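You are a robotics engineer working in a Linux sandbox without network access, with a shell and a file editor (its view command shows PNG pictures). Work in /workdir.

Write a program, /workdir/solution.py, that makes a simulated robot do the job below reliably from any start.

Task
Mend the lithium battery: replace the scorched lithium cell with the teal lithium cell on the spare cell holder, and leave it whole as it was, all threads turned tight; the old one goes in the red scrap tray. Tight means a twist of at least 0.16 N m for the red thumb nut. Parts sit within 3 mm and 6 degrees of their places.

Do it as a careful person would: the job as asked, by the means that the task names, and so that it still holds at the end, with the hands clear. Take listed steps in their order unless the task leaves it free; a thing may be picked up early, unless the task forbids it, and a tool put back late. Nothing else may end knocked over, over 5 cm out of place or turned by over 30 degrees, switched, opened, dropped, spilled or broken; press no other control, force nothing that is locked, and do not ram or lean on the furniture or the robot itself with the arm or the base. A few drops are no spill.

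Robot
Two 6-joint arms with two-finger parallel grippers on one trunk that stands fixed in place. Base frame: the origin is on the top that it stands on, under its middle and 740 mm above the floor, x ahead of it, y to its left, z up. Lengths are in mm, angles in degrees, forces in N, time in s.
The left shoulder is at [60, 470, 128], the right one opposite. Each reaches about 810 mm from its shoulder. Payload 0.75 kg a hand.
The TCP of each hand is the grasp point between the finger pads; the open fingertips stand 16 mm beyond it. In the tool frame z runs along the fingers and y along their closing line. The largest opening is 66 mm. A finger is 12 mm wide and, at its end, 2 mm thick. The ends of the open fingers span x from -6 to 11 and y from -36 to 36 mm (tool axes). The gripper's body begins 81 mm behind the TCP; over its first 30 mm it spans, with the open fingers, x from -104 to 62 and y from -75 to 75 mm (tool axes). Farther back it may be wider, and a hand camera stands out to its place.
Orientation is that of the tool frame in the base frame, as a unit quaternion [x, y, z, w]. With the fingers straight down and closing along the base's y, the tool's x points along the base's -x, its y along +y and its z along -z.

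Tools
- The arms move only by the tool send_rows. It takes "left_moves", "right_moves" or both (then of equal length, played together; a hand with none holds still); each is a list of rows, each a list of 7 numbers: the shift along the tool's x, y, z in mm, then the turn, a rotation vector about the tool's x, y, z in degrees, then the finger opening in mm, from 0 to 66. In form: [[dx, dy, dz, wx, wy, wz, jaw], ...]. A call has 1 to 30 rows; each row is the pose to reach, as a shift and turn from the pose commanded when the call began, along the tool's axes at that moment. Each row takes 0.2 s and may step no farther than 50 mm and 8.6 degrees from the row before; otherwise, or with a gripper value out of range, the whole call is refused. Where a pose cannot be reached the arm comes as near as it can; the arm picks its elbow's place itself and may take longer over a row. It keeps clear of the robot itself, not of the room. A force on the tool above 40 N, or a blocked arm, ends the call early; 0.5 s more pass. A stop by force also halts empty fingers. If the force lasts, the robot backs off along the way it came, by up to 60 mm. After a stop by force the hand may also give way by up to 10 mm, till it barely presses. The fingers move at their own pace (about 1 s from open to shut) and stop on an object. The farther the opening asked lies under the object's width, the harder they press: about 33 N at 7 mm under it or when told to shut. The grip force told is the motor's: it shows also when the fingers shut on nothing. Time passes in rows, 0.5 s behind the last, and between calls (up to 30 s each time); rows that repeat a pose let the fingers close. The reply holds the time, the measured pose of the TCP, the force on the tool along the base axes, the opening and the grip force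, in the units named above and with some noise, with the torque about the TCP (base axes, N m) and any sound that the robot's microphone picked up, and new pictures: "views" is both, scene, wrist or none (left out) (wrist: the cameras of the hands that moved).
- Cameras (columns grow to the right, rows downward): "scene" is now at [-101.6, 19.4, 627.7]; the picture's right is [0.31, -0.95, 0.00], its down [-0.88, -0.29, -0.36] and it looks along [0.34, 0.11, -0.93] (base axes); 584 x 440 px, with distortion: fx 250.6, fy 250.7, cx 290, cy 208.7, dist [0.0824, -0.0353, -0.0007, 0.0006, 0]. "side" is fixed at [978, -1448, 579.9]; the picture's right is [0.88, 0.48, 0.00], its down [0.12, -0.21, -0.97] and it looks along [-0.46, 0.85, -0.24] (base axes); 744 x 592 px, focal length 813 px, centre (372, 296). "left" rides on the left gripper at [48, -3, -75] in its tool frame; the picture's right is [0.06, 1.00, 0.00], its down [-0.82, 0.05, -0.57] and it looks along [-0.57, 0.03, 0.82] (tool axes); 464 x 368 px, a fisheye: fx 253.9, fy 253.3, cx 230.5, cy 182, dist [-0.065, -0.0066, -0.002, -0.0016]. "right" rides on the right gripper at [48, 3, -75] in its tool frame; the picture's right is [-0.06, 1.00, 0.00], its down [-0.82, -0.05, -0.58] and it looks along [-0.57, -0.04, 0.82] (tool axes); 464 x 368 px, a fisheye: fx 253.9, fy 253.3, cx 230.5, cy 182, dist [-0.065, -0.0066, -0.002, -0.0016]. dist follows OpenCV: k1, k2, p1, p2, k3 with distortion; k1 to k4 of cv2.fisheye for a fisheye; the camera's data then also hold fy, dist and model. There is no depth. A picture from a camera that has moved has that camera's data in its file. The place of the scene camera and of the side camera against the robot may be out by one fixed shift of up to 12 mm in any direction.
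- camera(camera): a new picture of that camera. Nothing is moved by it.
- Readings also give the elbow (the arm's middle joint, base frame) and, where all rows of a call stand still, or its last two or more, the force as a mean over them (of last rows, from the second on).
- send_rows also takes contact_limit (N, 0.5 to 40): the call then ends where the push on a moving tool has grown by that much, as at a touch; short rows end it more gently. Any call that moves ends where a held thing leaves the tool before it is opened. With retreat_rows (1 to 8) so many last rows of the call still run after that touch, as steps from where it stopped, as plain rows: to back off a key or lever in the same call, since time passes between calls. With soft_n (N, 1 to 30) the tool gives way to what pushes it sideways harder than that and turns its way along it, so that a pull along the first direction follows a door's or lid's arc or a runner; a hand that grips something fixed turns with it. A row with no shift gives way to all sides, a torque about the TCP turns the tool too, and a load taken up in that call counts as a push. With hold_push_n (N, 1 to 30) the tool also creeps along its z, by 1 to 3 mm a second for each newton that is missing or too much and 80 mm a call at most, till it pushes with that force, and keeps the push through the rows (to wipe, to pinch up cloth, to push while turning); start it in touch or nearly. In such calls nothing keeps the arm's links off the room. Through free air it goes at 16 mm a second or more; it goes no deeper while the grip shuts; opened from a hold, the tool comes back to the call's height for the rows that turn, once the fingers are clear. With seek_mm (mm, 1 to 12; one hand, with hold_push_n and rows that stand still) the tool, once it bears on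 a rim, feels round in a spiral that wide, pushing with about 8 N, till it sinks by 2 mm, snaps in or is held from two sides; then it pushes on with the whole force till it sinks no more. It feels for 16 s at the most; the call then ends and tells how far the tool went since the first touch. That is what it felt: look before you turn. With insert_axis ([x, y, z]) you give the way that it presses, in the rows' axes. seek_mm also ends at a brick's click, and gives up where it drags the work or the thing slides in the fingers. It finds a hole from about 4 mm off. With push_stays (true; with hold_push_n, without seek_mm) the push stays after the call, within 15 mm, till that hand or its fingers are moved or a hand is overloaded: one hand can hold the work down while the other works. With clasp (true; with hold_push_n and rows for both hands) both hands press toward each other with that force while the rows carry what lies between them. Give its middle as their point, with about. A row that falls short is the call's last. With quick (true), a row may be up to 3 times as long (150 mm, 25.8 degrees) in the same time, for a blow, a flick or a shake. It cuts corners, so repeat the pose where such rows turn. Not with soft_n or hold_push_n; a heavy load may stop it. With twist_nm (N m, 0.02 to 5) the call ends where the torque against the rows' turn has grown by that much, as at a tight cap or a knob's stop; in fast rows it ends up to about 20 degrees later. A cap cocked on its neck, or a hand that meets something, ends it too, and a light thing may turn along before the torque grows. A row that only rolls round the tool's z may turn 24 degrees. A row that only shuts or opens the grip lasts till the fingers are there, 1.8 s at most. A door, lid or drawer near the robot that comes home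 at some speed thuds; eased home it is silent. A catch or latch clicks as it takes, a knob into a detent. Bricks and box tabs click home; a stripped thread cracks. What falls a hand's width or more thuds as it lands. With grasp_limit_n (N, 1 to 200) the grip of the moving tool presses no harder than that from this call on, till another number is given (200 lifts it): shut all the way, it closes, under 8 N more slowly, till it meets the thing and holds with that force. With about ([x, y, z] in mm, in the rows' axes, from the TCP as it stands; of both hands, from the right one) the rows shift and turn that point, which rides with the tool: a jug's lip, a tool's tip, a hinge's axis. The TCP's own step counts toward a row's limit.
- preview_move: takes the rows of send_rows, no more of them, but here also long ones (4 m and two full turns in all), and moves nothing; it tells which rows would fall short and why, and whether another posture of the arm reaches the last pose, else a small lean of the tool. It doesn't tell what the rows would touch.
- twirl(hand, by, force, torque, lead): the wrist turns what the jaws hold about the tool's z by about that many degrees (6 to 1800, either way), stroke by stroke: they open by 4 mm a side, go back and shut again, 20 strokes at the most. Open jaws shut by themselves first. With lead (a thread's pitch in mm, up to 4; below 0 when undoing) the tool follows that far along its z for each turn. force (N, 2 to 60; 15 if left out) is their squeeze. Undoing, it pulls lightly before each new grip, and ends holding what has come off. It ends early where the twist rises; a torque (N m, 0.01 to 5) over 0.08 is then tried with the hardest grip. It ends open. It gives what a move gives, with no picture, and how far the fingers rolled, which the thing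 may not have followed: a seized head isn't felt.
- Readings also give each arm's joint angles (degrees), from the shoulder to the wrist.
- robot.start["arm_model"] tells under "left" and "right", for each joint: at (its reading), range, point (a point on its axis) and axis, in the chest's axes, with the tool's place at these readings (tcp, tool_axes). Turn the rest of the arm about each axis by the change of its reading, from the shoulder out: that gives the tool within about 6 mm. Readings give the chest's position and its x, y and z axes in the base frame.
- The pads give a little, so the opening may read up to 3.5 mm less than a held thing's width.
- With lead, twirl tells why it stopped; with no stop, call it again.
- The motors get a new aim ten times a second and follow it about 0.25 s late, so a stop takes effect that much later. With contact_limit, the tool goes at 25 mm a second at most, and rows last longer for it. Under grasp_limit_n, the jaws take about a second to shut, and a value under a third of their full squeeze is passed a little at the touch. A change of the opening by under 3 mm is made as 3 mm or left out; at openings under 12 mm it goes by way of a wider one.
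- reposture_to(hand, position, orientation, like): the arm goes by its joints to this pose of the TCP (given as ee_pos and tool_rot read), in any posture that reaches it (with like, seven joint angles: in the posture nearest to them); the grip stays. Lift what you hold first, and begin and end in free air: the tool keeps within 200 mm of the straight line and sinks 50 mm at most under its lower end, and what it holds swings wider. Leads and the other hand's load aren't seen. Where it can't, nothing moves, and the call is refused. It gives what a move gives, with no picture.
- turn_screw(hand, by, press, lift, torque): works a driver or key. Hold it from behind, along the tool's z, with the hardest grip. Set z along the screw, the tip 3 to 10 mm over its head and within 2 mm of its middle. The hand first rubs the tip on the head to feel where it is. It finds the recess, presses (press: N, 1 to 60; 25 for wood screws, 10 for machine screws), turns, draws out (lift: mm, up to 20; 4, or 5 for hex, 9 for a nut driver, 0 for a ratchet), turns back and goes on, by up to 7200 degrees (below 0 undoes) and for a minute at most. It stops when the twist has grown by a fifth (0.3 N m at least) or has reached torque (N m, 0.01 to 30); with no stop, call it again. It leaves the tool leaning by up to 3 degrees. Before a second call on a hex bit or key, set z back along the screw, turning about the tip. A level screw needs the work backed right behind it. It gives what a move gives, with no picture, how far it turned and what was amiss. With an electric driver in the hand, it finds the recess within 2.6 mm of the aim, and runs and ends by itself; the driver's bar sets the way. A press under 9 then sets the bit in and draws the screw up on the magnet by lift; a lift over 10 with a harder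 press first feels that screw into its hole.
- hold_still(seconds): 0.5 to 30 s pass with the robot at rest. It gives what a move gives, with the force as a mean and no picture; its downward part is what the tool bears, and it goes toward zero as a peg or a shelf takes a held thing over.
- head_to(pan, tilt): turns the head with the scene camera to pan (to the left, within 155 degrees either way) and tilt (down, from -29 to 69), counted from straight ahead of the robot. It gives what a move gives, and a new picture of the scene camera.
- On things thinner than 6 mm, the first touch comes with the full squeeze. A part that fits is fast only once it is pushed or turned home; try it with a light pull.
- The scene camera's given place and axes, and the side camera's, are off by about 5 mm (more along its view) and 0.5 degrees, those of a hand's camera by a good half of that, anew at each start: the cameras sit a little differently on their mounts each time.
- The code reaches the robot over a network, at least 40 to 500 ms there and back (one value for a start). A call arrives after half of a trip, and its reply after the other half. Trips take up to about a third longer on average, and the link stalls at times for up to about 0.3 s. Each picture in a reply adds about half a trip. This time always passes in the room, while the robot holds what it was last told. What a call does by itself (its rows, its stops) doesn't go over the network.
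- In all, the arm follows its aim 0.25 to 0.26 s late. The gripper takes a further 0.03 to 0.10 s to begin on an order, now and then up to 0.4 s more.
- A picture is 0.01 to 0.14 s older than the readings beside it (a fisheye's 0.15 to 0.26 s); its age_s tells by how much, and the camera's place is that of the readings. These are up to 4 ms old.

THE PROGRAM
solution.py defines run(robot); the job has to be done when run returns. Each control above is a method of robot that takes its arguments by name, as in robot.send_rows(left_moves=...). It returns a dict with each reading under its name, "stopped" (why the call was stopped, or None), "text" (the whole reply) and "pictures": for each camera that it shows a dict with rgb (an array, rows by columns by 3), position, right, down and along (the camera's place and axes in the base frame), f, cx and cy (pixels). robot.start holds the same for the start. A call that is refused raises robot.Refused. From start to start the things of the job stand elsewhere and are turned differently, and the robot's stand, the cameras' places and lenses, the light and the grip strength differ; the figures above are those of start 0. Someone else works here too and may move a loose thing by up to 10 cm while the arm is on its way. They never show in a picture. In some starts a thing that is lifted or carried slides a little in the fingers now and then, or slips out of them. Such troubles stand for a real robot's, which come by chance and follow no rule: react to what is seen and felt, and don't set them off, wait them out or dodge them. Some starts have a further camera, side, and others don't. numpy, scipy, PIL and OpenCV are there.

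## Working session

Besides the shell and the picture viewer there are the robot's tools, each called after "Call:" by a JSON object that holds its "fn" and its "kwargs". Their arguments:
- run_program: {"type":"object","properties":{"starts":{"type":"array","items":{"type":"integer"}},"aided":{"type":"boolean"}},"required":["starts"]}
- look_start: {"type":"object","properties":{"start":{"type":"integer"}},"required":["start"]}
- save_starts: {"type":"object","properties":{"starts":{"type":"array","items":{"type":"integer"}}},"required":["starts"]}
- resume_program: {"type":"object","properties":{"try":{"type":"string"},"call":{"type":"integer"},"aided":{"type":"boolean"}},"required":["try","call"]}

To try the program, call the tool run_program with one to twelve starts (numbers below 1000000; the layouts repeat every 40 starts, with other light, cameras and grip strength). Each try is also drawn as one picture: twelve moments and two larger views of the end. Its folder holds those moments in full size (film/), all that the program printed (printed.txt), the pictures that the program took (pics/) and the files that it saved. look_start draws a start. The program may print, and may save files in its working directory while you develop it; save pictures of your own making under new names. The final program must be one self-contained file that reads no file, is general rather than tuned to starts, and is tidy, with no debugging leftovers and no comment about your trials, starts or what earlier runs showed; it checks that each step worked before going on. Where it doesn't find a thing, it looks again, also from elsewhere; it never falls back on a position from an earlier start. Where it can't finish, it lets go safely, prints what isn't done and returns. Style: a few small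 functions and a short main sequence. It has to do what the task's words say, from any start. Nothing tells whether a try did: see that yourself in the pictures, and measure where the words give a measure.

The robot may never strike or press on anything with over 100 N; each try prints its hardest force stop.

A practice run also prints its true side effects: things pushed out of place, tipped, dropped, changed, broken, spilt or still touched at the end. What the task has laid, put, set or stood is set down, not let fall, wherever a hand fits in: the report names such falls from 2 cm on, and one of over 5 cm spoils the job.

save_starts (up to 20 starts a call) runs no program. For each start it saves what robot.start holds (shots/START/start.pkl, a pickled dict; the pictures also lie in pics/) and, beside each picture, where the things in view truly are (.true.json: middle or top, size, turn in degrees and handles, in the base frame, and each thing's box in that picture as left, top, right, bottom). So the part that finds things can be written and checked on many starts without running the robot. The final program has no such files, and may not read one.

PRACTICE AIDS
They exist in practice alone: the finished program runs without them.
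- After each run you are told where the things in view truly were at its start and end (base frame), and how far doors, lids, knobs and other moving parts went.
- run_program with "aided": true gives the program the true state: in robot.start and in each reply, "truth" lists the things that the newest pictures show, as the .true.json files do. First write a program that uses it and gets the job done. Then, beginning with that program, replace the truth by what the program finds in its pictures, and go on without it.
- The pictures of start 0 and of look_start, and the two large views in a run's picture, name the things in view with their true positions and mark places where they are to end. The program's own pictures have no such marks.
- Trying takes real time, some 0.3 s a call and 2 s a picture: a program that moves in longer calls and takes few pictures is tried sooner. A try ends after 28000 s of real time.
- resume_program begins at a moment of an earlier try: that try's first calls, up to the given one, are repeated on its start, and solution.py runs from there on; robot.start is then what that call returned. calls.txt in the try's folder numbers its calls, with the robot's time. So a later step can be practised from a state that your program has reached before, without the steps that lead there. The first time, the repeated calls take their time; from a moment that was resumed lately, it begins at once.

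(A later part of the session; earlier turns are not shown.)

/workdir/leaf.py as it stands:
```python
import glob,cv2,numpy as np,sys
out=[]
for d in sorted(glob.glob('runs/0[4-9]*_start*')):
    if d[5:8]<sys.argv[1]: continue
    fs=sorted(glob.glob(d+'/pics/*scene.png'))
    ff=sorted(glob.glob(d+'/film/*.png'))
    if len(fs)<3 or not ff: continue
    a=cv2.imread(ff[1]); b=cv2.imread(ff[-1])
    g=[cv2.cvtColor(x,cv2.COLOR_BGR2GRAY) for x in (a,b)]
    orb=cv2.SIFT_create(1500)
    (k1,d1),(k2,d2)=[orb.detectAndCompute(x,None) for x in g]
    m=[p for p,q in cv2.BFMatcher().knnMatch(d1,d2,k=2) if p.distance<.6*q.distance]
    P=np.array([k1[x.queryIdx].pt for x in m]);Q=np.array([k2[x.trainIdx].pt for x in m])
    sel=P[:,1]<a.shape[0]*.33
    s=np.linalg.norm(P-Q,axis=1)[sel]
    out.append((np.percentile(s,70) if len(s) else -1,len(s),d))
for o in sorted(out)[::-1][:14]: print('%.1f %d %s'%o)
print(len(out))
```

View /workdir/runs/066_start1089/film.png

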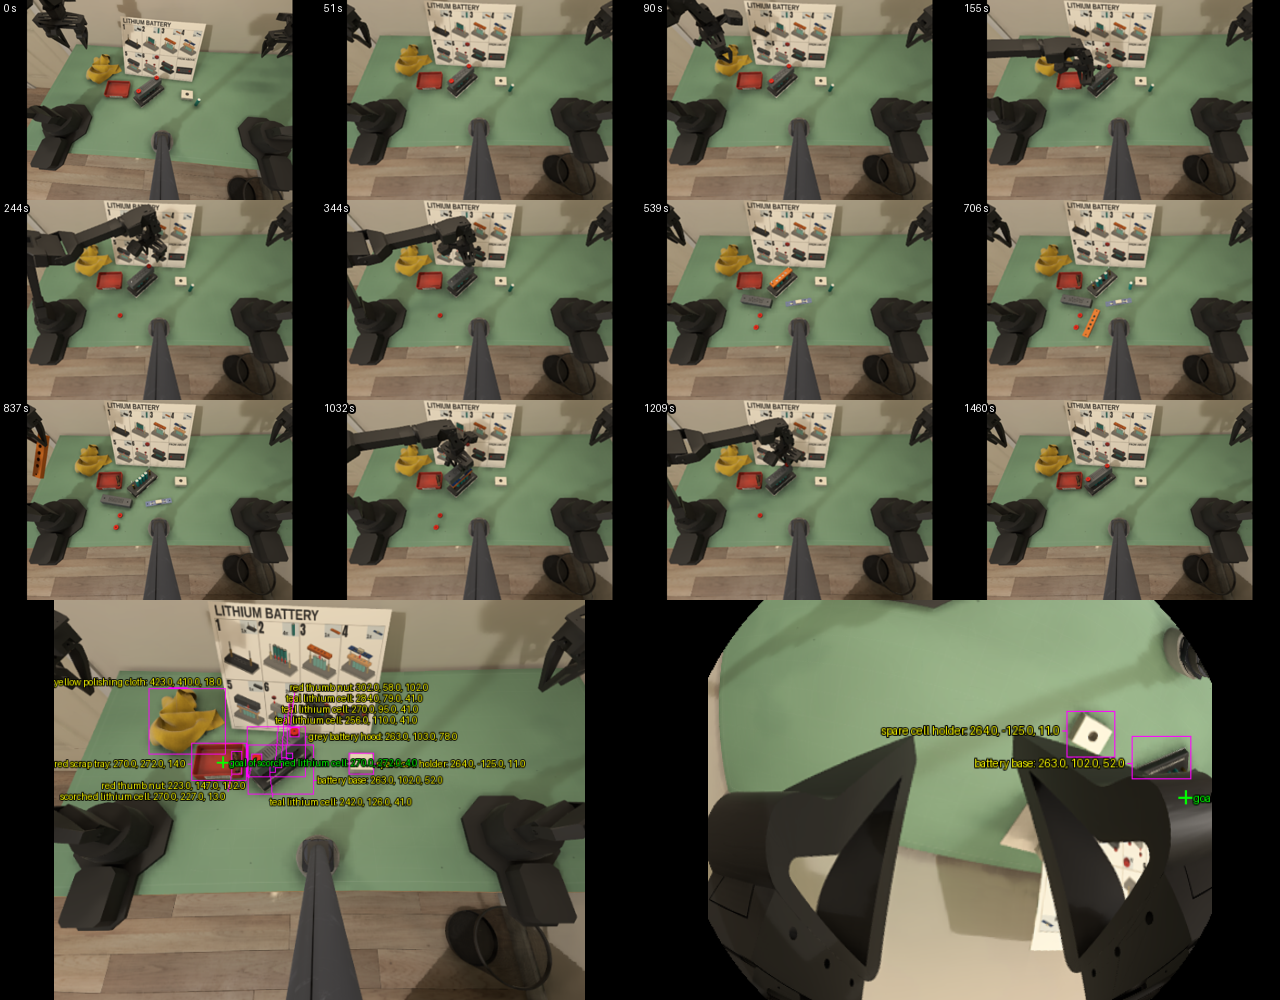

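Call:
{"fn": "run_program", "kwargs": {"starts": [1097,1098,1099,1101,1102,1103,1104,1106,1109,1110,1111,1112]}}

```text
start 1097: the program ran to its end; ended at 1270 s after 524 calls; force stops 0; side effects: none; picture: runs/067_start1097/film.png
truly, at the start (base frame, mm): battery base middle [194.0, -17.0, 52.0], turned -111.0 degrees; teal lithium cell middle [205.0, 13.0, 41.0], turned -111.0 degrees; teal lithium cell middle [197.0, -7.0, 41.0], turned -111.0 degrees; teal lithium cell middle [165.0, -270.0, 9.0], turned -71.0 degrees; teal lithium cell middle [182.0, -46.0, 41.0], turned -111.0 degrees; grey battery hood middle [194.0, -17.0, 78.0], turned -111.0 degrees; red thumb nut middle [215.0, 39.0, 102.0], turned -111.0 degrees; red thumb nut middle [172.0, -73.0, 102.0], turned -111.0 degrees; scorched lithium cell middle [190.0, -27.0, 41.0], turned -111.0 degrees; red scrap tray top [194.0, 170.0, 4.0], turned -105.0 degrees; red scrap tray middle [194.0, 170.0, 14.0], turned -105.0 degrees; battery leaflet middle [425.0, -171.0, 133.0], turned -88.0 degrees; yellow polishing cloth middle [373.0, 310.0, 18.0], its own corners [[447.0, 290.0, 1.0], [462.0, 374.0, 7.0], [289.0, 288.0, 1.0], [364.0, 185.0, 1.0]], 29% lying open; spare cell holder middle [232.0, -283.0, 11.0], turned -87.0 degrees
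truly, at the end (base frame, mm): battery base middle [189.0, -16.0, 52.0], turned -110.0 degrees; teal lithium cell middle [201.0, 14.0, 41.0], turned -111.0 degrees; teal lithium cell middle [193.0, -6.0, 41.0], turned -110.0 degrees; teal lithium cell middle [186.0, -25.0, 41.0], turned 33.0 degrees; teal lithium cell middle [178.0, -45.0, 41.0], turned -110.0 degrees; grey battery hood middle [189.0, -15.0, 78.0], turned -110.0 degrees; red thumb nut middle [210.0, 41.0, 102.0], turned -163.0 degrees; red thumb nut middle [169.0, -72.0, 102.0], turned -105.0 degrees; scorched lithium cell middle [190.0, 173.0, 13.0], turned -120.0 degrees; red scrap tray top [194.0, 170.0, 4.0], turned -105.0 degrees; spare cell holder middle [232.0, -283.0, 11.0], turned -87.0 degrees; yellow polishing cloth middle [373.0, 310.0, 18.0], its own corners [[447.0, 290.0, 1.0], [462.0, 374.0, 7.0], [289.0, 288.0, 1.0], [364.0, 185.0, 1.0]], 29% lying open; battery leaflet middle [425.0, -171.0, 133.0], turned -88.0 degrees; red scrap tray middle [194.0, 170.0, 14.0], turned -105.0 degrees
The battery is mended.

start 1098: the program ran to its end; ended at 1246 s after 458 calls; force stops 0; side effects: none; picture: runs/067_start1098/film.png
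truly, at the start (base frame, mm): battery base middle [229.0, 8.0, 52.0], turned -94.0 degrees; teal lithium cell middle [231.0, 40.0, 41.0], turned -94.0 degrees; teal lithium cell middle [229.0, 19.0, 41.0], turned -94.0 degrees; teal lithium cell middle [165.0, -230.0, 33.0], turned -152.0 degrees; teal lithium cell middle [227.0, -23.0, 41.0], turned -94.0 degrees; grey battery hood middle [229.0, 8.0, 78.0], turned -94.0 degrees; red thumb nut middle [233.0, 68.0, 102.0], turned -94.0 degrees; red thumb nut middle [225.0, -52.0, 102.0], turned -94.0 degrees; scorched lithium cell middle [228.0, -2.0, 41.0], turned -94.0 degrees; red scrap tray top [200.0, 204.0, 4.0], turned -91.0 degrees; battery leaflet middle [436.0, -106.0, 133.0], turned -88.0 degrees; red scrap tray middle [200.0, 204.0, 14.0], turned -91.0 degrees; yellow polishing cloth middle [373.0, 310.0, 18.0], its own corners [[447.0, 290.0, 1.0], [462.0, 374.0, 7.0], [289.0, 287.0, 1.0], [364.0, 184.0, 1.0]], 29% lying open; spare cell holder middle [235.0, -267.0, 11.0], turned -79.0 degrees
truly, at the end (base frame, mm): battery base middle [225.0, 8.0, 52.0], turned -96.0 degrees; teal lithium cell middle [229.0, 40.0, 41.0], turned -96.0 degrees; teal lithium cell middle [227.0, 19.0, 41.0], turned -96.0 degrees; teal lithium cell middle [224.0, -2.0, 41.0], turned -125.0 degrees; teal lithium cell middle [222.0, -23.0, 41.0], turned -96.0 degrees; grey battery hood middle [226.0, 9.0, 78.0], turned -96.0 degrees; red thumb nut middle [232.0, 68.0, 102.0], turned -97.0 degrees; red thumb nut middle [219.0, -51.0, 102.0], turned 142.0 degrees; scorched lithium cell middle [208.0, 202.0, 13.0], turned -44.0 degrees; red scrap tray top [200.0, 204.0, 4.0], turned -91.0 degrees; spare cell holder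 middle [235.0, -267.0, 11.0], turned -79.0 degrees; yellow polishing cloth middle [373.0, 310.0, 18.0], its own corners [[447.0, 290.0, 1.0], [462.0, 374.0, 7.0], [289.0, 287.0, 1.0], [364.0, 184.0, 1.0]], 29% lying open; red scrap tray middle [200.0, 204.0, 14.0], turned -91.0 degrees; battery leaflet middle [436.0, -106.0, 133.0], turned -88.0 degrees
Trouble: the nut is not where it was
The battery is mended.

start 1099: the program ran to its end; ended at 1185 s after 510 calls; force stops 0; side effects: none; picture: runs/067_start1099/film.png
truly, at the start (base frame, mm): battery base middle [131.0, 55.0, 52.0], turned -91.0 degrees; teal lithium cell middle [131.0, 86.0, 41.0], turned -91.0 degrees; teal lithium cell middle [131.0, 65.0, 41.0], turned -91.0 degrees; teal lithium cell middle [216.0, -260.0, 33.0], turned 153.0 degrees; teal lithium cell middle [130.0, 23.0, 41.0], turned -91.0 degrees; grey battery hood middle [131.0, 55.0, 78.0], turned -91.0 degrees; red thumb nut middle [131.0, 115.0, 102.0], turned -91.0 degrees; red thumb nut middle [130.0, -5.0, 102.0], turned -91.0 degrees; scorched lithium cell middle [131.0, 44.0, 41.0], turned -91.0 degrees; red scrap tray top [201.0, 264.0, 4.0], turned -86.0 degrees; yellow polishing cloth middle [373.0, 360.0, 18.0], its own corners [[447.0, 340.0, 1.0], [462.0, 424.0, 7.0], [289.0, 337.0, 1.0], [364.0, 234.0, 1.0]], 29% lying open; red scrap tray middle [201.0, 264.0, 14.0], turned -86.0 degrees; spare cell holder middle [214.0, -197.0, 11.0], turned -93.0 degrees
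truly, at the end (base frame, mm): battery base middle [132.0, 53.0, 52.0], turned -92.0 degrees; teal lithium cell middle [133.0, 85.0, 41.0], turned -92.0 degrees; teal lithium cell middle [132.0, 64.0, 41.0], turned -92.0 degrees; teal lithium cell middle [131.0, 43.0, 41.0], turned -117.0 degrees; teal lithium cell middle [130.0, 22.0, 41.0], turned -92.0 degrees; grey battery hood middle [133.0, 53.0, 78.0], turned -92.0 degrees; red thumb nut middle [134.0, 113.0, 102.0], turned -133.0 degrees; red thumb nut middle [129.0, -7.0, 102.0], turned -113.0 degrees; scorched lithium cell middle [203.0, 256.0, 13.0], turned -159.0 degrees; red scrap tray top [201.0, 265.0, 4.0], turned -86.0 degrees; red scrap tray middle [201.0, 265.0, 14.0], turned -86.0 degrees; yellow polishing cloth middle [373.0, 360.0, 18.0], its own corners [[447.0, 340.0, 1.0], [462.0, 424.0, 7.0], [289.0, 337.0, 1.0], [364.0, 234.0, 1.0]], 29% lying open; spare cell holder middle [214.0, -197.0, 11.0], turned -93.0 degrees
The battery is mended.

start 1101: the program ran to its end; ended at 1144 s after 480 calls; force stops 0; side effects: none; picture: runs/067_start1101/film.png
truly, at the start (base frame, mm): battery base middle [145.0, 4.0, 52.0], turned -97.0 degrees; teal lithium cell middle [149.0, 35.0, 41.0], turned -97.0 degrees; teal lithium cell middle [147.0, 14.0, 41.0], turned -97.0 degrees; teal lithium cell middle [289.0, -201.0, 33.0], turned -75.0 degrees; teal lithium cell middle [142.0, -28.0, 41.0], turned -97.0 degrees; grey battery hood middle [145.0, 4.0, 78.0], turned -97.0 degrees; red thumb nut middle [152.0, 63.0, 102.0], turned -97.0 degrees; red thumb nut middle [138.0, -56.0, 102.0], turned -97.0 degrees; scorched lithium cell middle [144.0, -7.0, 41.0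], turned -97.0 degrees; red scrap tray top [248.0, 213.0, 4.0], turned -100.0 degrees; battery leaflet middle [437.0, -65.0, 133.0], turned -92.0 degrees; yellow polishing cloth middle [423.0, 360.0, 18.0], its own corners [[497.0, 340.0, 1.0], [512.0, 424.0, 7.0], [339.0, 337.0, 1.0], [414.0, 234.0, 1.0]], 29% lying open; red scrap tray middle [248.0, 213.0, 14.0], turned -100.0 degrees; spare cell holder middle [260.0, -240.0, 11.0], turned -73.0 degrees
truly, at the end (base frame, mm): battery base middle [146.0, 3.0, 52.0], turned -98.0 degrees; teal lithium cell middle [151.0, 34.0, 41.0], turned -98.0 degrees; teal lithium cell middle [148.0, 13.0, 41.0], turned -98.0 degrees; teal lithium cell middle [145.0, -7.0, 41.0], turned 177.0 degrees; teal lithium cell middle [141.0, -28.0, 41.0], turned -99.0 degrees; grey battery hood middle [146.0, 3.0, 78.0], turned -98.0 degrees; red thumb nut middle [155.0, 62.0, 102.0], turned -164.0 degrees; red thumb nut middle [137.0, -56.0, 102.0], turned -35.0 degrees; scorched lithium cell middle [253.0, 220.0, 13.0], turned 7.0 degrees; red scrap tray top [248.0, 213.0, 4.0], turned -100.0 degrees; spare cell holder middle [260.0, -240.0, 11.0], turned -73.0 degrees; red scrap tray middle [248.0, 213.0, 14.0], turned -100.0 degrees; yellow polishing cloth middle [423.0, 360.0, 18.0], its own corners [[497.0, 340.0, 1.0], [512.0, 424.0, 7.0], [339.0, 337.0, 1.0], [414.0, 234.0, 1.0]], 29% lying open; battery leaflet middle [437.0, -65.0, 133.0], turned -92.0 degrees
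The battery is mended.

start 1102: the program ran to its end; ended at 1199 s after 502 calls; force stops 0; side effects: none; picture: runs/067_start1102/film.png
truly, at the start (base frame, mm): battery base middle [262.0, 71.0, 52.0], turned -74.0 degrees; teal lithium cell middle [253.0, 101.0, 41.0], turned -74.0 degrees; teal lithium cell middle [259.0, 81.0, 41.0], turned -74.0 degrees; teal lithium cell middle [271.0, -123.0, 37.0], turned -78.0 degrees; teal lithium cell middle [271.0, 41.0, 41.0], turned -74.0 degrees; grey battery hood middle [262.0, 71.0, 78.0], turned -74.0 degrees; red thumb nut middle [245.0, 129.0, 102.0], turned -74.0 degrees; red thumb nut middle [278.0, 13.0, 102.0], turned -74.0 degrees; scorched lithium cell middle [265.0, 61.0, 41.0], turned -74.0 degrees; red scrap tray top [273.0, 291.0, 4.0], turned -97.0 degrees; battery leaflet middle [440.0, -16.0, 133.0], turned -91.0 degrees; spare cell holder middle [271.0, -123.0, 11.0], turned -78.0 degrees; red scrap tray middle [273.0, 291.0, 14.0], turned -97.0 degrees; yellow polishing cloth middle [423.0, 410.0, 18.0], its own corners [[497.0, 390.0, 1.0], [512.0, 474.0, 7.0], [339.0, 388.0, 1.0], [414.0, 285.0, 1.0]], 29% lying open
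truly, at the end (base frame, mm): battery base middle [257.0, 79.0, 52.0], turned -77.0 degrees; teal lithium cell middle [250.0, 110.0, 41.0], turned -77.0 degrees; teal lithium cell middle [255.0, 89.0, 41.0], turned -77.0 degrees; teal lithium cell middle [259.0, 69.0, 41.0], turned 167.0 degrees; teal lithium cell middle [264.0, 48.0, 41.0], turned -77.0 degrees; grey battery hood middle [258.0, 80.0, 78.0], turned -77.0 degrees; red thumb nut middle [244.0, 138.0, 102.0], turned -92.0 degrees; red thumb nut middle [270.0, 21.0, 102.0], turned 141.0 degrees; scorched lithium cell middle [291.0, 279.0, 13.0], turned -48.0 degrees; red scrap tray top [273.0, 291.0, 4.0], turned -97.0 degrees; red scrap tray middle [273.0, 291.0, 14.0], turned -97.0 degrees; yellow polishing cloth middle [423.0, 410.0, 18.0], its own corners [[497.0, 390.0, 1.0], [512.0, 474.0, 7.0], [339.0, 388.0, 1.0], [414.0, 285.0, 1.0]], 29% lying open; spare cell holder middle [271.0, -124.0, 11.0], turned -78.0 degrees
The battery is mended.

start 1103: the program ran to its end; ended at 1337 s after 508 calls; force stops 0; side effects: none; picture: runs/067_start1103/film.png
truly, at the start (base frame, mm): battery base middle [126.0, 151.0, 52.0], turned 63.0 degrees; teal lithium cell middle [112.0, 123.0, 41.0], turned 63.0 degrees; teal lithium cell middle [121.0, 142.0, 41.0], turned 63.0 degrees; teal lithium cell middle [-40.0, 300.0, 33.0], turned -14.0 degrees; teal lithium cell middle [140.0, 179.0, 41.0], turned 63.0 degrees; grey battery hood middle [126.0, 151.0, 78.0], turned 63.0 degrees; red thumb nut middle [99.0, 98.0, 102.0], turned 63.0 degrees; red thumb nut middle [153.0, 205.0, 102.0], turned 63.0 degrees; scorched lithium cell middle [131.0, 161.0, 41.0],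 turned 63.0 degrees; red scrap tray top [0.0, -163.0, 4.0], turned 124.0 degrees
truly, at the end (base frame, mm): battery base middle [129.0, 157.0, 52.0], turned 62.0 degrees; teal lithium cell middle [114.0, 129.0, 41.0], turned 61.0 degrees; teal lithium cell middle [124.0, 148.0, 41.0], turned 61.0 degrees; teal lithium cell middle [134.0, 167.0, 41.0], turned -52.0 degrees; teal lithium cell middle [144.0, 185.0, 41.0], turned 61.0 degrees; grey battery hood middle [130.0, 157.0, 78.0], turned 61.0 degrees; red thumb nut middle [100.0, 104.0, 102.0], turned -28.0 degrees; red thumb nut middle [158.0, 210.0, 102.0], turned 32.0 degrees; scorched lithium cell middle [10.0, -169.0, 13.0], turned 112.0 degrees; red scrap tray top [0.0, -163.0, 4.0], turned 124.0 degrees; spare cell holder middle [-30.0, 236.0, 11.0], turned 103.0 degrees
Trouble: the board is not where it was
The battery is mended.

start 1104: the program ran to its end; ended at 1218 s after 494 calls; force stops 0; side effects: none; picture: runs/067_start1104/film.png
truly, at the start (base frame, mm): battery base middle [135.0, -34.0, 52.0], turned 104.0 degrees; teal lithium cell middle [143.0, -64.0, 41.0], turned 104.0 degrees; teal lithium cell middle [137.0, -44.0, 41.0], turned 104.0 degrees; teal lithium cell middle [-43.0, 237.0, 33.0], turned -120.0 degrees; teal lithium cell middle [127.0, -3.0, 41.0], turned 104.0 degrees; grey battery hood middle [135.0, -34.0, 78.0], turned 104.0 degrees; red thumb nut middle [150.0, -92.0, 102.0], turned 104.0 degrees; red thumb nut middle [120.0, 24.0, 102.0], turned 104.0 degrees; scorched lithium cell middle [132.0, -24.0, 41.0], turned 104.0 degrees; red scrap tray top [0.0, -165.0, 4.0], turned 82.0 degrees
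truly, at the end (base frame, mm): battery base middle [136.0, -31.0, 52.0], turned 101.0 degrees; teal lithium cell middle [142.0, -62.0, 41.0], turned 101.0 degrees; teal lithium cell middle [138.0, -42.0, 41.0], turned 101.0 degrees; teal lithium cell middle [135.0, -21.0, 41.0], turned -105.0 degrees; teal lithium cell middle [130.0, 0.0, 41.0], turned 101.0 degrees; grey battery hood middle [137.0, -31.0, 78.0], turned 101.0 degrees; red thumb nut middle [147.0, -90.0, 102.0], turned 34.0 degrees; red thumb nut middle [125.0, 28.0, 102.0], turned 76.0 degrees; scorched lithium cell middle [-8.0, -156.0, 13.0], turned 100.0 degrees; red scrap tray top [0.0, -165.0, 4.0], turned 82.0 degrees; spare cell holder middle [-6.0, 308.0, 11.0], turned 87.0 degrees
Trouble: the nut is not where it was
The battery is mended.

start 1106: the program ran to its end; ended at 1219 s after 523 calls; force stops 0; side effects: none; picture: runs/067_start1106/film.png
truly, at the start (base frame, mm): battery base middle [293.0, -73.0, 52.0], turned -125.0 degrees; teal lithium cell middle [311.0, -47.0, 41.0], turned -125.0 degrees; teal lithium cell middle [299.0, -64.0, 41.0], turned -125.0 degrees; teal lithium cell middle [268.0, -245.0, 37.0], turned -88.0 degrees; teal lithium cell middle [275.0, -99.0, 41.0], turned -125.0 degrees; grey battery hood middle [293.0, -73.0, 78.0], turned -125.0 degrees; red thumb nut middle [328.0, -24.0, 102.0], turned -125.0 degrees; red thumb nut middle [259.0, -122.0, 102.0], turned -125.0 degrees; scorched lithium cell middle [287.0, -81.0, 41.0], turned -125.0 degrees; red scrap tray top [277.0, 186.0, 4.0], turned -94.0 degrees; battery leaflet middle [499.0, -144.0, 133.0], turned -88.0 degrees; spare cell holder middle [268.0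, -245.0, 11.0], turned -88.0 degrees; red scrap tray middle [277.0, 186.0, 14.0], turned -94.0 degrees; yellow polishing cloth middle [423.0, 310.0, 18.0], its own corners [[497.0, 290.0, 1.0], [512.0, 374.0, 7.0], [339.0, 288.0, 1.0], [414.0, 185.0, 1.0]], 29% lying open
truly, at the end (base frame, mm): battery base middle [290.0, -80.0, 52.0], turned -129.0 degrees; teal lithium cell middle [310.0, -55.0, 41.0], turned -130.0 degrees; teal lithium cell middle [296.0, -72.0, 41.0], turned -129.0 degrees; teal lithium cell middle [284.0, -88.0, 41.0], turned -82.0 degrees; teal lithium cell middle [270.0, -104.0, 41.0], turned -128.0 degrees; orange cell spacer middle [290.0, -80.0, 70.0], turned -129.0 degrees; blue contact board middle [291.0, -79.0, 82.0], turned -129.0 degrees; grey battery hood middle [291.0, -80.0, 78.0], turned -129.0 degrees; red thumb nut middle [328.0, -33.0, 102.0], turned 167.0 degrees; red thumb nut middle [252.0, -126.0, 102.0], turned 1.0 degrees; scorched lithium cell middle [281.0, 189.0, 13.0], turned 145.0 degrees; red scrap tray top [277.0, 186.0, 4.0], turned -94.0 degrees; spare cell holder middle [267.0, -246.0, 11.0], turned -88.0 degrees; yellow polishing cloth middle [423.0, 310.0, 18.0], its own corners [[497.0, 290.0, 1.0], [512.0, 374.0, 7.0], [339.0, 288.0, 1.0], [414.0, 185.0, 1.0]], 29% lying open; red scrap tray middle [277.0, 186.0, 14.0], turned -94.0 degrees; battery leaflet middle [499.0, -144.0, 133.0], turned -88.0 degrees
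The battery is mended.

start 1109: the program ran to its end; ended at 1273 s after 499 calls; force stops 0; side effects: none; picture: runs/067_start1109/film.png
truly, at the start (base frame, mm): battery base middle [125.0, 47.0, 52.0], turned -111.0 degrees; teal lithium cell middle [137.0, 76.0, 41.0], turned -111.0 degrees; teal lithium cell middle [129.0, 57.0, 41.0], turned -111.0 degrees; teal lithium cell middle [287.0, -243.0, 37.0], turned -109.0 degrees; teal lithium cell middle [114.0, 17.0, 41.0], turned -111.0 degrees; grey battery hood middle [125.0, 47.0, 78.0], turned -111.0 degrees; red thumb nut middle [147.0, 103.0, 102.0], turned -111.0 degrees; red thumb nut middle [104.0, -9.0, 102.0], turned -111.0 degrees; scorched lithium cell middle [122.0, 37.0, 41.0], turned -111.0 degrees; red scrap tray top [242.0, 297.0, 4.0], turned -88.0 degrees; yellow polishing cloth middle [423.0, 360.0, 18.0], its own corners [[497.0, 340.0, 1.0], [512.0, 424.0, 7.0], [339.0, 337.0, 1.0], [414.0, 234.0, 1.0]], 29% lying open; spare cell holder middle [287.0, -243.0, 11.0], turned -109.0 degrees; red scrap tray middle [242.0, 297.0, 14.0], turned -88.0 degrees
truly, at the end (base frame, mm): battery base middle [130.0, 48.0, 52.0], turned -113.0 degrees; teal lithium cell middle [143.0, 77.0, 41.0], turned -113.0 degrees; teal lithium cell middle [135.0, 58.0, 41.0], turned -113.0 degrees; teal lithium cell middle [126.0, 39.0, 41.0], turned -83.0 degrees; teal lithium cell middle [118.0, 19.0, 41.0], turned -113.0 degrees; grey battery hood middle [131.0, 49.0, 78.0], turned -113.0 degrees; red thumb nut middle [154.0, 104.0, 102.0], turned -179.0 degrees; red thumb nut middle [107.0, -7.0, 102.0], turned -53.0 degrees; scorched lithium cell middle [241.0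, 302.0, 13.0], turned -178.0 degrees; red scrap tray top [242.0, 297.0, 4.0], turned -88.0 degrees; red scrap tray middle [242.0, 297.0, 14.0], turned -88.0 degrees; spare cell holder middle [286.0, -245.0, 11.0], turned -109.0 degrees; yellow polishing cloth middle [423.0, 360.0, 18.0], its own corners [[497.0, 340.0, 1.0], [512.0, 424.0, 7.0], [339.0, 337.0, 1.0], [414.0, 234.0, 1.0]], 29% lying open
Trouble: the hood has slipped out of the fingers
The battery is mended.

start 1110: the program ran to its end; ended at 1144 s after 463 calls; force stops 0; side effects: none; picture: runs/067_start1110/film.png
truly, at the start (base frame, mm): battery base middle [133.0, 182.0, 52.0], turned 45.0 degrees; teal lithium cell middle [111.0, 160.0, 41.0], turned 45.0 degrees; teal lithium cell middle [126.0, 175.0, 41.0], turned 45.0 degrees; teal lithium cell middle [-3.0, 256.0, 37.0], turned 91.0 degrees; teal lithium cell middle [156.0, 204.0, 41.0], turned 45.0 degrees; grey battery hood middle [133.0, 182.0, 78.0], turned 45.0 degrees; red thumb nut middle [91.0, 140.0, 102.0], turned 45.0 degrees; red thumb nut middle [176.0, 225.0, 102.0], turned 45.0 degrees; scorched lithium cell middle [141.0, 190.0, 41.0], turned 45.0 degrees; red scrap tray top [8.0, -267.0, 4.0], turned 84.0 degrees
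truly, at the end (base frame, mm): battery base middle [133.0, 189.0, 52.0], turned 45.0 degrees; teal lithium cell middle [111.0, 166.0, 41.0], turned 44.0 degrees; teal lithium cell middle [126.0, 181.0, 41.0], turned 44.0 degrees; teal lithium cell middle [141.0, 196.0, 41.0], turned 46.0 degrees; teal lithium cell middle [156.0, 211.0, 41.0], turned 44.0 degrees; grey battery hood middle [134.0, 188.0, 78.0], turned 45.0 degrees; red thumb nut middle [91.0, 147.0, 102.0], turned 4.0 degrees; red thumb nut middle [176.0, 231.0, 102.0], turned -7.0 degrees; scorched lithium cell middle [9.0, -264.0, 13.0], turned 146.0 degrees; red scrap tray top [8.0, -267.0, 4.0], turned 84.0 degrees; red scrap tray middle [8.0, -267.0, 14.0], turned 84.0 degrees; spare cell holder middle [-3.0, 256.0, 11.0], turned 91.0 degrees
The battery is mended.

start 1111: the program ran to its end; ended at 1370 s after 513 calls; force stops 0; side effects: none; picture: runs/067_start1111/film.png
truly, at the start (base frame, mm): battery base middle [154.0, 49.0, 52.0], turned -34.0 degrees; teal lithium cell middle [128.0, 67.0, 41.0], turned -34.0 degrees; teal lithium cell middle [146.0, 55.0, 41.0], turned -34.0 degrees; teal lithium cell middle [261.0, -171.0, 33.0], turned 118.0 degrees; teal lithium cell middle [180.0, 31.0, 41.0], turned -34.0 degrees; grey battery hood middle [154.0, 49.0, 78.0], turned -34.0 degrees; red thumb nut middle [105.0, 83.0, 102.0], turned -34.0 degrees; red thumb nut middle [204.0, 15.0, 102.0], turned -34.0 degrees; scorched lithium cell middle [163.0, 43.0, 41.0], turned -34.0 degrees; red scrap tray top [241.0, 231.0, 4.0], turned -77.0 degrees; spare cell holder middle [282.0, -255.0, 11.0], turned -82.0 degrees; red scrap tray middle [241.0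, 231.0, 14.0], turned -77.0 degrees; yellow polishing cloth middle [423.0, 360.0, 18.0], its own corners [[497.0, 340.0, 1.0], [512.0, 424.0, 7.0], [339.0, 337.0, 1.0], [414.0, 234.0, 1.0]], 29% lying open
truly, at the end (base frame, mm): battery base middle [161.0, 68.0, 52.0], turned -44.0 degrees; teal lithium cell middle [139.0, 90.0, 41.0], turned -44.0 degrees; teal lithium cell middle [154.0, 76.0, 41.0], turned -44.0 degrees; teal lithium cell middle [169.0, 61.0, 41.0], turned -14.0 degrees; teal lithium cell middle [184.0, 46.0, 41.0], turned -44.0 degrees; grey battery hood middle [162.0, 69.0, 78.0], turned -44.0 degrees; red thumb nut middle [118.0, 110.0, 102.0], turned -97.0 degrees; red thumb nut middle [204.0, 26.0, 102.0], turned 140.0 degrees; scorched lithium cell middle [246.0, 236.0, 13.0], turned 15.0 degrees; red scrap tray top [241.0, 232.0, 4.0], turned -77.0 degrees; spare cell holder middle [282.0, -255.0, 11.0], turned -82.0 degrees; red scrap tray middle [241.0, 232.0, 14.0], turned -77.0 degrees; yellow polishing cloth middle [423.0, 360.0, 18.0], its own corners [[497.0, 340.0, 1.0], [512.0, 424.0, 7.0], [339.0, 337.0, 1.0], [414.0, 234.0, 1.0]], 29% lying open
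Trouble: the hood does not sit in its place
The battery is mended.

start 1112: the program ran to its end; ended at 1123 s after 478 calls; force stops 0; side effects: none; picture: runs/067_start1112/film.png
truly, at the start (base frame, mm): battery base middle [187.0, -12.0, 52.0], turned -113.0 degrees; teal lithium cell middle [199.0, 17.0, 41.0], turned -113.0 degrees; teal lithium cell middle [191.0, -2.0, 41.0], turned -113.0 degrees; teal lithium cell middle [213.0, -193.0, 37.0], turned -79.0 degrees; teal lithium cell middle [174.0, -41.0, 41.0], turned -113.0 degrees; grey battery hood middle [187.0, -12.0, 78.0], turned -113.0 degrees; red thumb nut middle [210.0, 43.0, 102.0], turned -113.0 degrees; red thumb nut middle [163.0, -67.0, 102.0], turned -113.0 degrees; scorched lithium cell middle [183.0, -22.0, 41.0], turned -113.0 degrees; red scrap tray top [201.0, 320.0, 4.0], turned -89.0 degrees; battery leaflet middle [371.0, 13.0, 133.0], turned -89.0 degrees; red scrap tray middle [201.0, 320.0, 14.0], turned -89.0 degrees; spare cell holder middle [213.0, -193.0, 11.0], turned -79.0 degrees; yellow polishing cloth middle [373.0, 410.0, 18.0], its own corners [[447.0, 390.0, 1.0], [462.0, 474.0, 7.0], [289.0, 387.0, 1.0], [364.0, 284.0, 1.0]], 29% lying open
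truly, at the end (base frame, mm): battery base middle [181.0, -18.0, 52.0], turned -110.0 degrees; teal lithium cell middle [192.0, 12.0, 41.0], turned -110.0 degrees; teal lithium cell middle [185.0, -8.0, 41.0], turned -110.0 degrees; teal lithium cell middle [178.0, -28.0, 41.0], turned -118.0 degrees; teal lithium cell middle [171.0, -47.0, 41.0], turned -110.0 degrees; grey battery hood middle [181.0, -17.0, 78.0], turned -110.0 degrees; red thumb nut middle [202.0, 39.0, 102.0], turned -157.0 degrees; red thumb nut middle [161.0, -74.0, 102.0], turned -112.0 degrees; scorched lithium cell middle [202.0, 325.0, 13.0], turned 167.0 degrees; red scrap tray top [201.0, 320.0, 4.0], turned -89.0 degrees; red scrap tray middle [201.0, 320.0, 14.0], turned -89.0 degrees; yellow polishing cloth middle [373.0, 410.0, 18.0], its own corners [[447.0, 390.0, 1.0], [462.0, 474.0, 7.0], [289.0, 387.0, 1.0], [364.0, 284.0, 1.0]], 29% lying open; spare cell holder middle [213.0, -194.0, 11.0], turned -79.0 degrees
The battery is mended.
```

```bash
cd /workdir; python3 leaf.py 067; sed -n '/== 11/,/== 12/p' runs/067_start1111/debug.txt; grep -h "tighten" runs/067_start*/debug.txt | cut -c1-150; grep -n -B6 -A12 "Trouble" runs/067_start1109/debug.txt
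```

```text
3.0 45 runs/067_start1110
1.4 44 runs/067_start1103
0.9 30 runs/067_start1104
0.7 57 runs/067_start1106
0.5 72 runs/067_start1111
0.5 72 runs/067_start1112
0.5 37 runs/067_start1097
0.5 89 runs/067_start1109
0.4 115 runs/067_start1098
0.4 192 runs/067_start1099
0.4 59 runs/067_start1101
0.3 89 runs/067_start1102
12
== 11 fit the hood call 326 t=852
   sight hood 25 hood [ 0.5  0.1 -0.1 -0.1] 0.72
   sight hood 5 hood [-0.6  0.1  0.1  0. ] 0.85
   hold hood [-0.8 -0.3  1.3 -0.  -0.1  0.1] z 32.7 0.95 41.0 px 4.3 
   sight battery 25 battery [-0.2  0.2 -0.  -0.1] 0.97
   sight battery 6 battery [ 0.2  0.2  0.  -0.1] 0.97
   hold hood [-0.1  0.1 -0.1  0.1  0.1 -0. ] z 32.8 0.91 41.0 px 0.3 
   gate 104 [-0.1 -0.2] [-0.7  0.6  0.1] at 95.0 
   gate 68 [-0.5  0.4] [-0.2  0.4 -0.1] at 60.5 
   hold hood [-0.2  0.1 -0.1  0.1  0.2 -0. ] z 32.8 0.98 41.0 px 0.5 
   sight hood 6 battery [ 0.2 -0.1  0.   0.1] 0.93
   seat hood [ 2.   0.5  2.4 -0.2 -1.7  0.3] 0.94 
Trouble: the hood does not sit in its place
   at call 358 t=914
   sight hood 25 battery [-0.2 -0.8  0.   0.2] 0.90
   sight hood 5 battery [ 0.2  0.7  0.  -0.3] 0.93
   hold hood [ 0.   0.2 -0.2 -0.2 -0.1 -0.1] z 31.4 0.96 41.0 px 1.1 
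   sight battery 25 battery [-0.2  0.3 -0.   0. ] 0.98
   sight battery 6 battery [-0.  -0.2 -0.  -0.1] 0.97
   hold hood [ 0.1  0.3 -0.2 -0.1 -0.1 -0.1] z 31.3 0.92 41.0 px 1.2 
   gate 104 [-0.3  0.4] [-0.1  0.4 -0. ] at 94.8 
   gate 68 [-0.1 -0.2] [0.3 0.1 0.1] at 60.1 
   hold hood [ 0.1  0.3 -0.2 -0.1 -0.1 -0.1] z 31.4 0.98 41.0 px 1.1 
   sight hood 6 battery [-0.2 -0.2  0.   0.3] 0.92
   seat hood [ 1.  -0.2  1.1 -0.1 -0.9 -0.2] 0.99 
== 12 fasten the nut call 387 t=1024
   tighten drag 0.06 [ 6.   6.5 29.  33.5] Fz 2 22.8 22.4
   tighten drag 0.04 [10.5  7.  28.8 29.9] Fz 3 22.8 22.2
   tighten drag 0.06 [13.8 17.4 21.8 15.3 16.3 28.5 35.5] Fz 0 22.8 22.4
   tighten drag 0.03 [ 8.3 17.4 29.7 31.8] Fz 1 22.8 22.0
   tighten drag 0.06 [-4.7 -0.5 -3.8 -4.7 -2.9 -3.1 -1.9 -2.6 -1.5 -1.7  0.5] Fz 2 22.9 22.9
   tighten drag 0.06 [23.8 17.5  5.8 17.7 29.2 25.2] Fz 12 22.9 22.5
   tighten drag 0.05 [14.5 30.2 33.2] Fz 3 22.7 22.3
   tighten drag 0.05 [ 4.6 26.2 30.9] Fz 4 22.6 22.4
   tighten drag 0.06 [16.4 18.7 28.2 35. ] Fz 1 22.6 22.2
   tighten drag 0.08 [13.2 23.2 25.9 21.1 30. ] Fz 0 22.3 22.3
   tighten drag 0.08 [27.4 14.1  6.9 12.9 34.7] Fz 2 22.3 22.3
   tighten drag 0.02 [16.1 20.1 24.1 31.1 31.2] Fz 10 22.4 22.4
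   tighten drag 0.06 [15.8 19.8 40.7 25. ] Fz 5 22.7 22.7
   tighten drag 0.06 [24.4 22.1 20.1  1.7 16.7 27.4 28.4] Fz -0 22.4 22.5
   tighten drag 0.05 [14.  14.3  8.5 11.7 21.7 27.7 31.7] Fz 0 22.8 22.2
   tighten drag 0.05 [ 3.5  8.5 14.7 18.7 22.9 20.7 25.8 26.8] Fz 6 22.9 22.3
   tighten drag 0.06 [15.3  8.1 20.2 22.1 32.2 35.8] Fz 4 22.9 22.6
   tighten drag 0.07 [14.3 20.6 17.1 20.  28.1 17.1 28.7] Fz 1 22.8 22.4
   tighten drag 0.04 [26.  29.4] Fz 10 22.4 22.4
   tighten drag 0.05 [25.4 29.7] Fz 4 22.8 22.8
   tighten drag 0.05 [14.   8.9 19.9 32.4 39.7] Fz 4 22.8 22.5
   tighten drag 0.07 [12.7 14.8 16.5 20.6 21.8 21.8 27.5 28.4] Fz 3 22.4 22.4
   tighten drag 0.08 [23.6 23.  23.4 14.5 10.6 23.6 31.7 25.4] Fz 2 22.4 22.7
   tighten drag 0.06 [14.7 18.8  6.5 26.1 28.6] Fz 1 22.5 22.4
   tighten drag 0.06 [12.   9.4 28.5 32.3] Fz 10 22.8 22.4
131-   sight board 6 battery [ 0.4  0.1  0.  -0.1] 0.81
132-   seat board [-0.4  0.1  0.8 -0.   0.3 -0.2] 0.96 
133-== 11 fit the hood call 321 t=824
134-   sight hood 25 hood [ 0.1 -0.1 -0.2 -0.2] 0.71
135-   sight hood 5 hood [-0.2 -0.   0.1  0.2] 0.88
136-   STOP stopped in row 8 (left hand): the held thing left the tool; the commanded pose is now the measured one []
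137:Trouble: the hood has slipped out of the fingers
138-   at call 332 t=848
139-scene hood [(0.97, array([108., 200.,   0.]))]
140-   confirm hood [(0.95, 0.79, array([100.7, 191.3,   0.7])), (0.3, 0.17, array([113.5, 170.4,   0.1]))] 
141-   sight hood 25 hood [-0.6  0.1 -0.2  0. ] 0.73
142-   sight hood 5 hood [-0.1  0.1 -0.2  0.1] 0.89
143-   hold hood [ 0.1 -0.1 -3.   0.  -0.4 -0.1] z 35.0 0.91 40.8 px 5.8 
144-   sight battery 25 battery [-0.1 -0.3 -0.  -0.3] 0.72
145-   sight battery 6 battery [ 0.1 -0.1 -0.  -0. ] 0.69
146-   hold hood [ 0.3  0.1 -2.5  0.1 -0.5 -0. ] z 37.5 1.00 40.8 px 5.1 
147-   gate 104 [-0.3  0.3] [0.8 0.  0.2] at 96.8 
148-   gate 68 [0.  0.2] [ 0.2  0.3 -0.1] at 60.0 
149-   hold hood [ 0.  0.  0.  0. -0.  0.] z 37.5 0.98 40.8 px 0.1 
```

```bash
cd /workdir; ls -d runs/0{50,54,55,57,59,60,61,62,63,67}_* | wc -l; for d in runs/0{50,54,55,57,59,60,61,62,63,67}_*; do grep -h "^Trouble" $d/debug.txt | sed 's/\[.*//' | sort -u; done | sort | uniq -c | sort -rn; grep -l "slipped" runs/0{50,54,55,57,59,60,61,62,63,67}_*/debug.txt | while read f; do echo $f $(grep -h "slipped" $f | awk '{print $3,$4}') $(tail -1 $f | cut -c1-30); done
```

```text
120
      8 Trouble: the spacer is not where it was
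      7 Trouble: the nut is not where it was
      4 Trouble: the board is not where it was
      3 Trouble: the left hand does not get to 
      3 Trouble: the battery is not where it was
      2 Trouble: the spacer has to be taken again with the hand upright
      2 Trouble: the hood is not where it was
      2 Trouble: the hood has slipped out of the fingers
      1 Trouble: there is no room to put the spacer down
      1 Trouble: the views of the battery do not agree
      1 Trouble: the spare cell has slipped out of the fingers
      1 Trouble: the spacer is out of reach
      1 Trouble: the spacer is nowhere to be seen
      1 Trouble: the spacer has slipped out of the fingers
      1 Trouble: the right hand does not get to 
      1 Trouble: the nut is not between the fingers
      1 Trouble: the nut has slipped out of the fingers
      1 Trouble: the left arm cannot reach 
      1 Trouble: the hood does not sit in its place
runs/060_start1057/debug.txt nut has Not done: fasten the nut
runs/060_start1063/debug.txt spacer has Not done: fit the spacer, fit
runs/062_start1100/debug.txt spare cell hood has The battery is mended.
runs/067_start1109/debug.txt hood has The battery is mended.grep: runs/050_start1000/debug.txt: No such file or directory
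grep: runs/050_start1001/debug.txt: No such file or directory
grep: runs/050_start1002/debug.txt: No such file or directory
grep: runs/050_start1003/debug.txt: No such file or directory
grep: runs/050_start1004/debug.txt: No such file or directory
grep: runs/050_start1005/debug.txt: No such file or directory
grep: runs/050_start1006/debug.txt: No such file or directory
grep: runs/050_start1007/debug.txt: No such file or directory
grep: runs/050_start1008/debug.txt: No such file or directory
grep: runs/050_start1009/debug.txt: No such file or directory
grep: runs/050_start1010/debug.txt: No such file or directory
grep: runs/050_start1011/debug.txt: No such file or directory
grep: runs/050_*/debug.txt: No such file or directory
```

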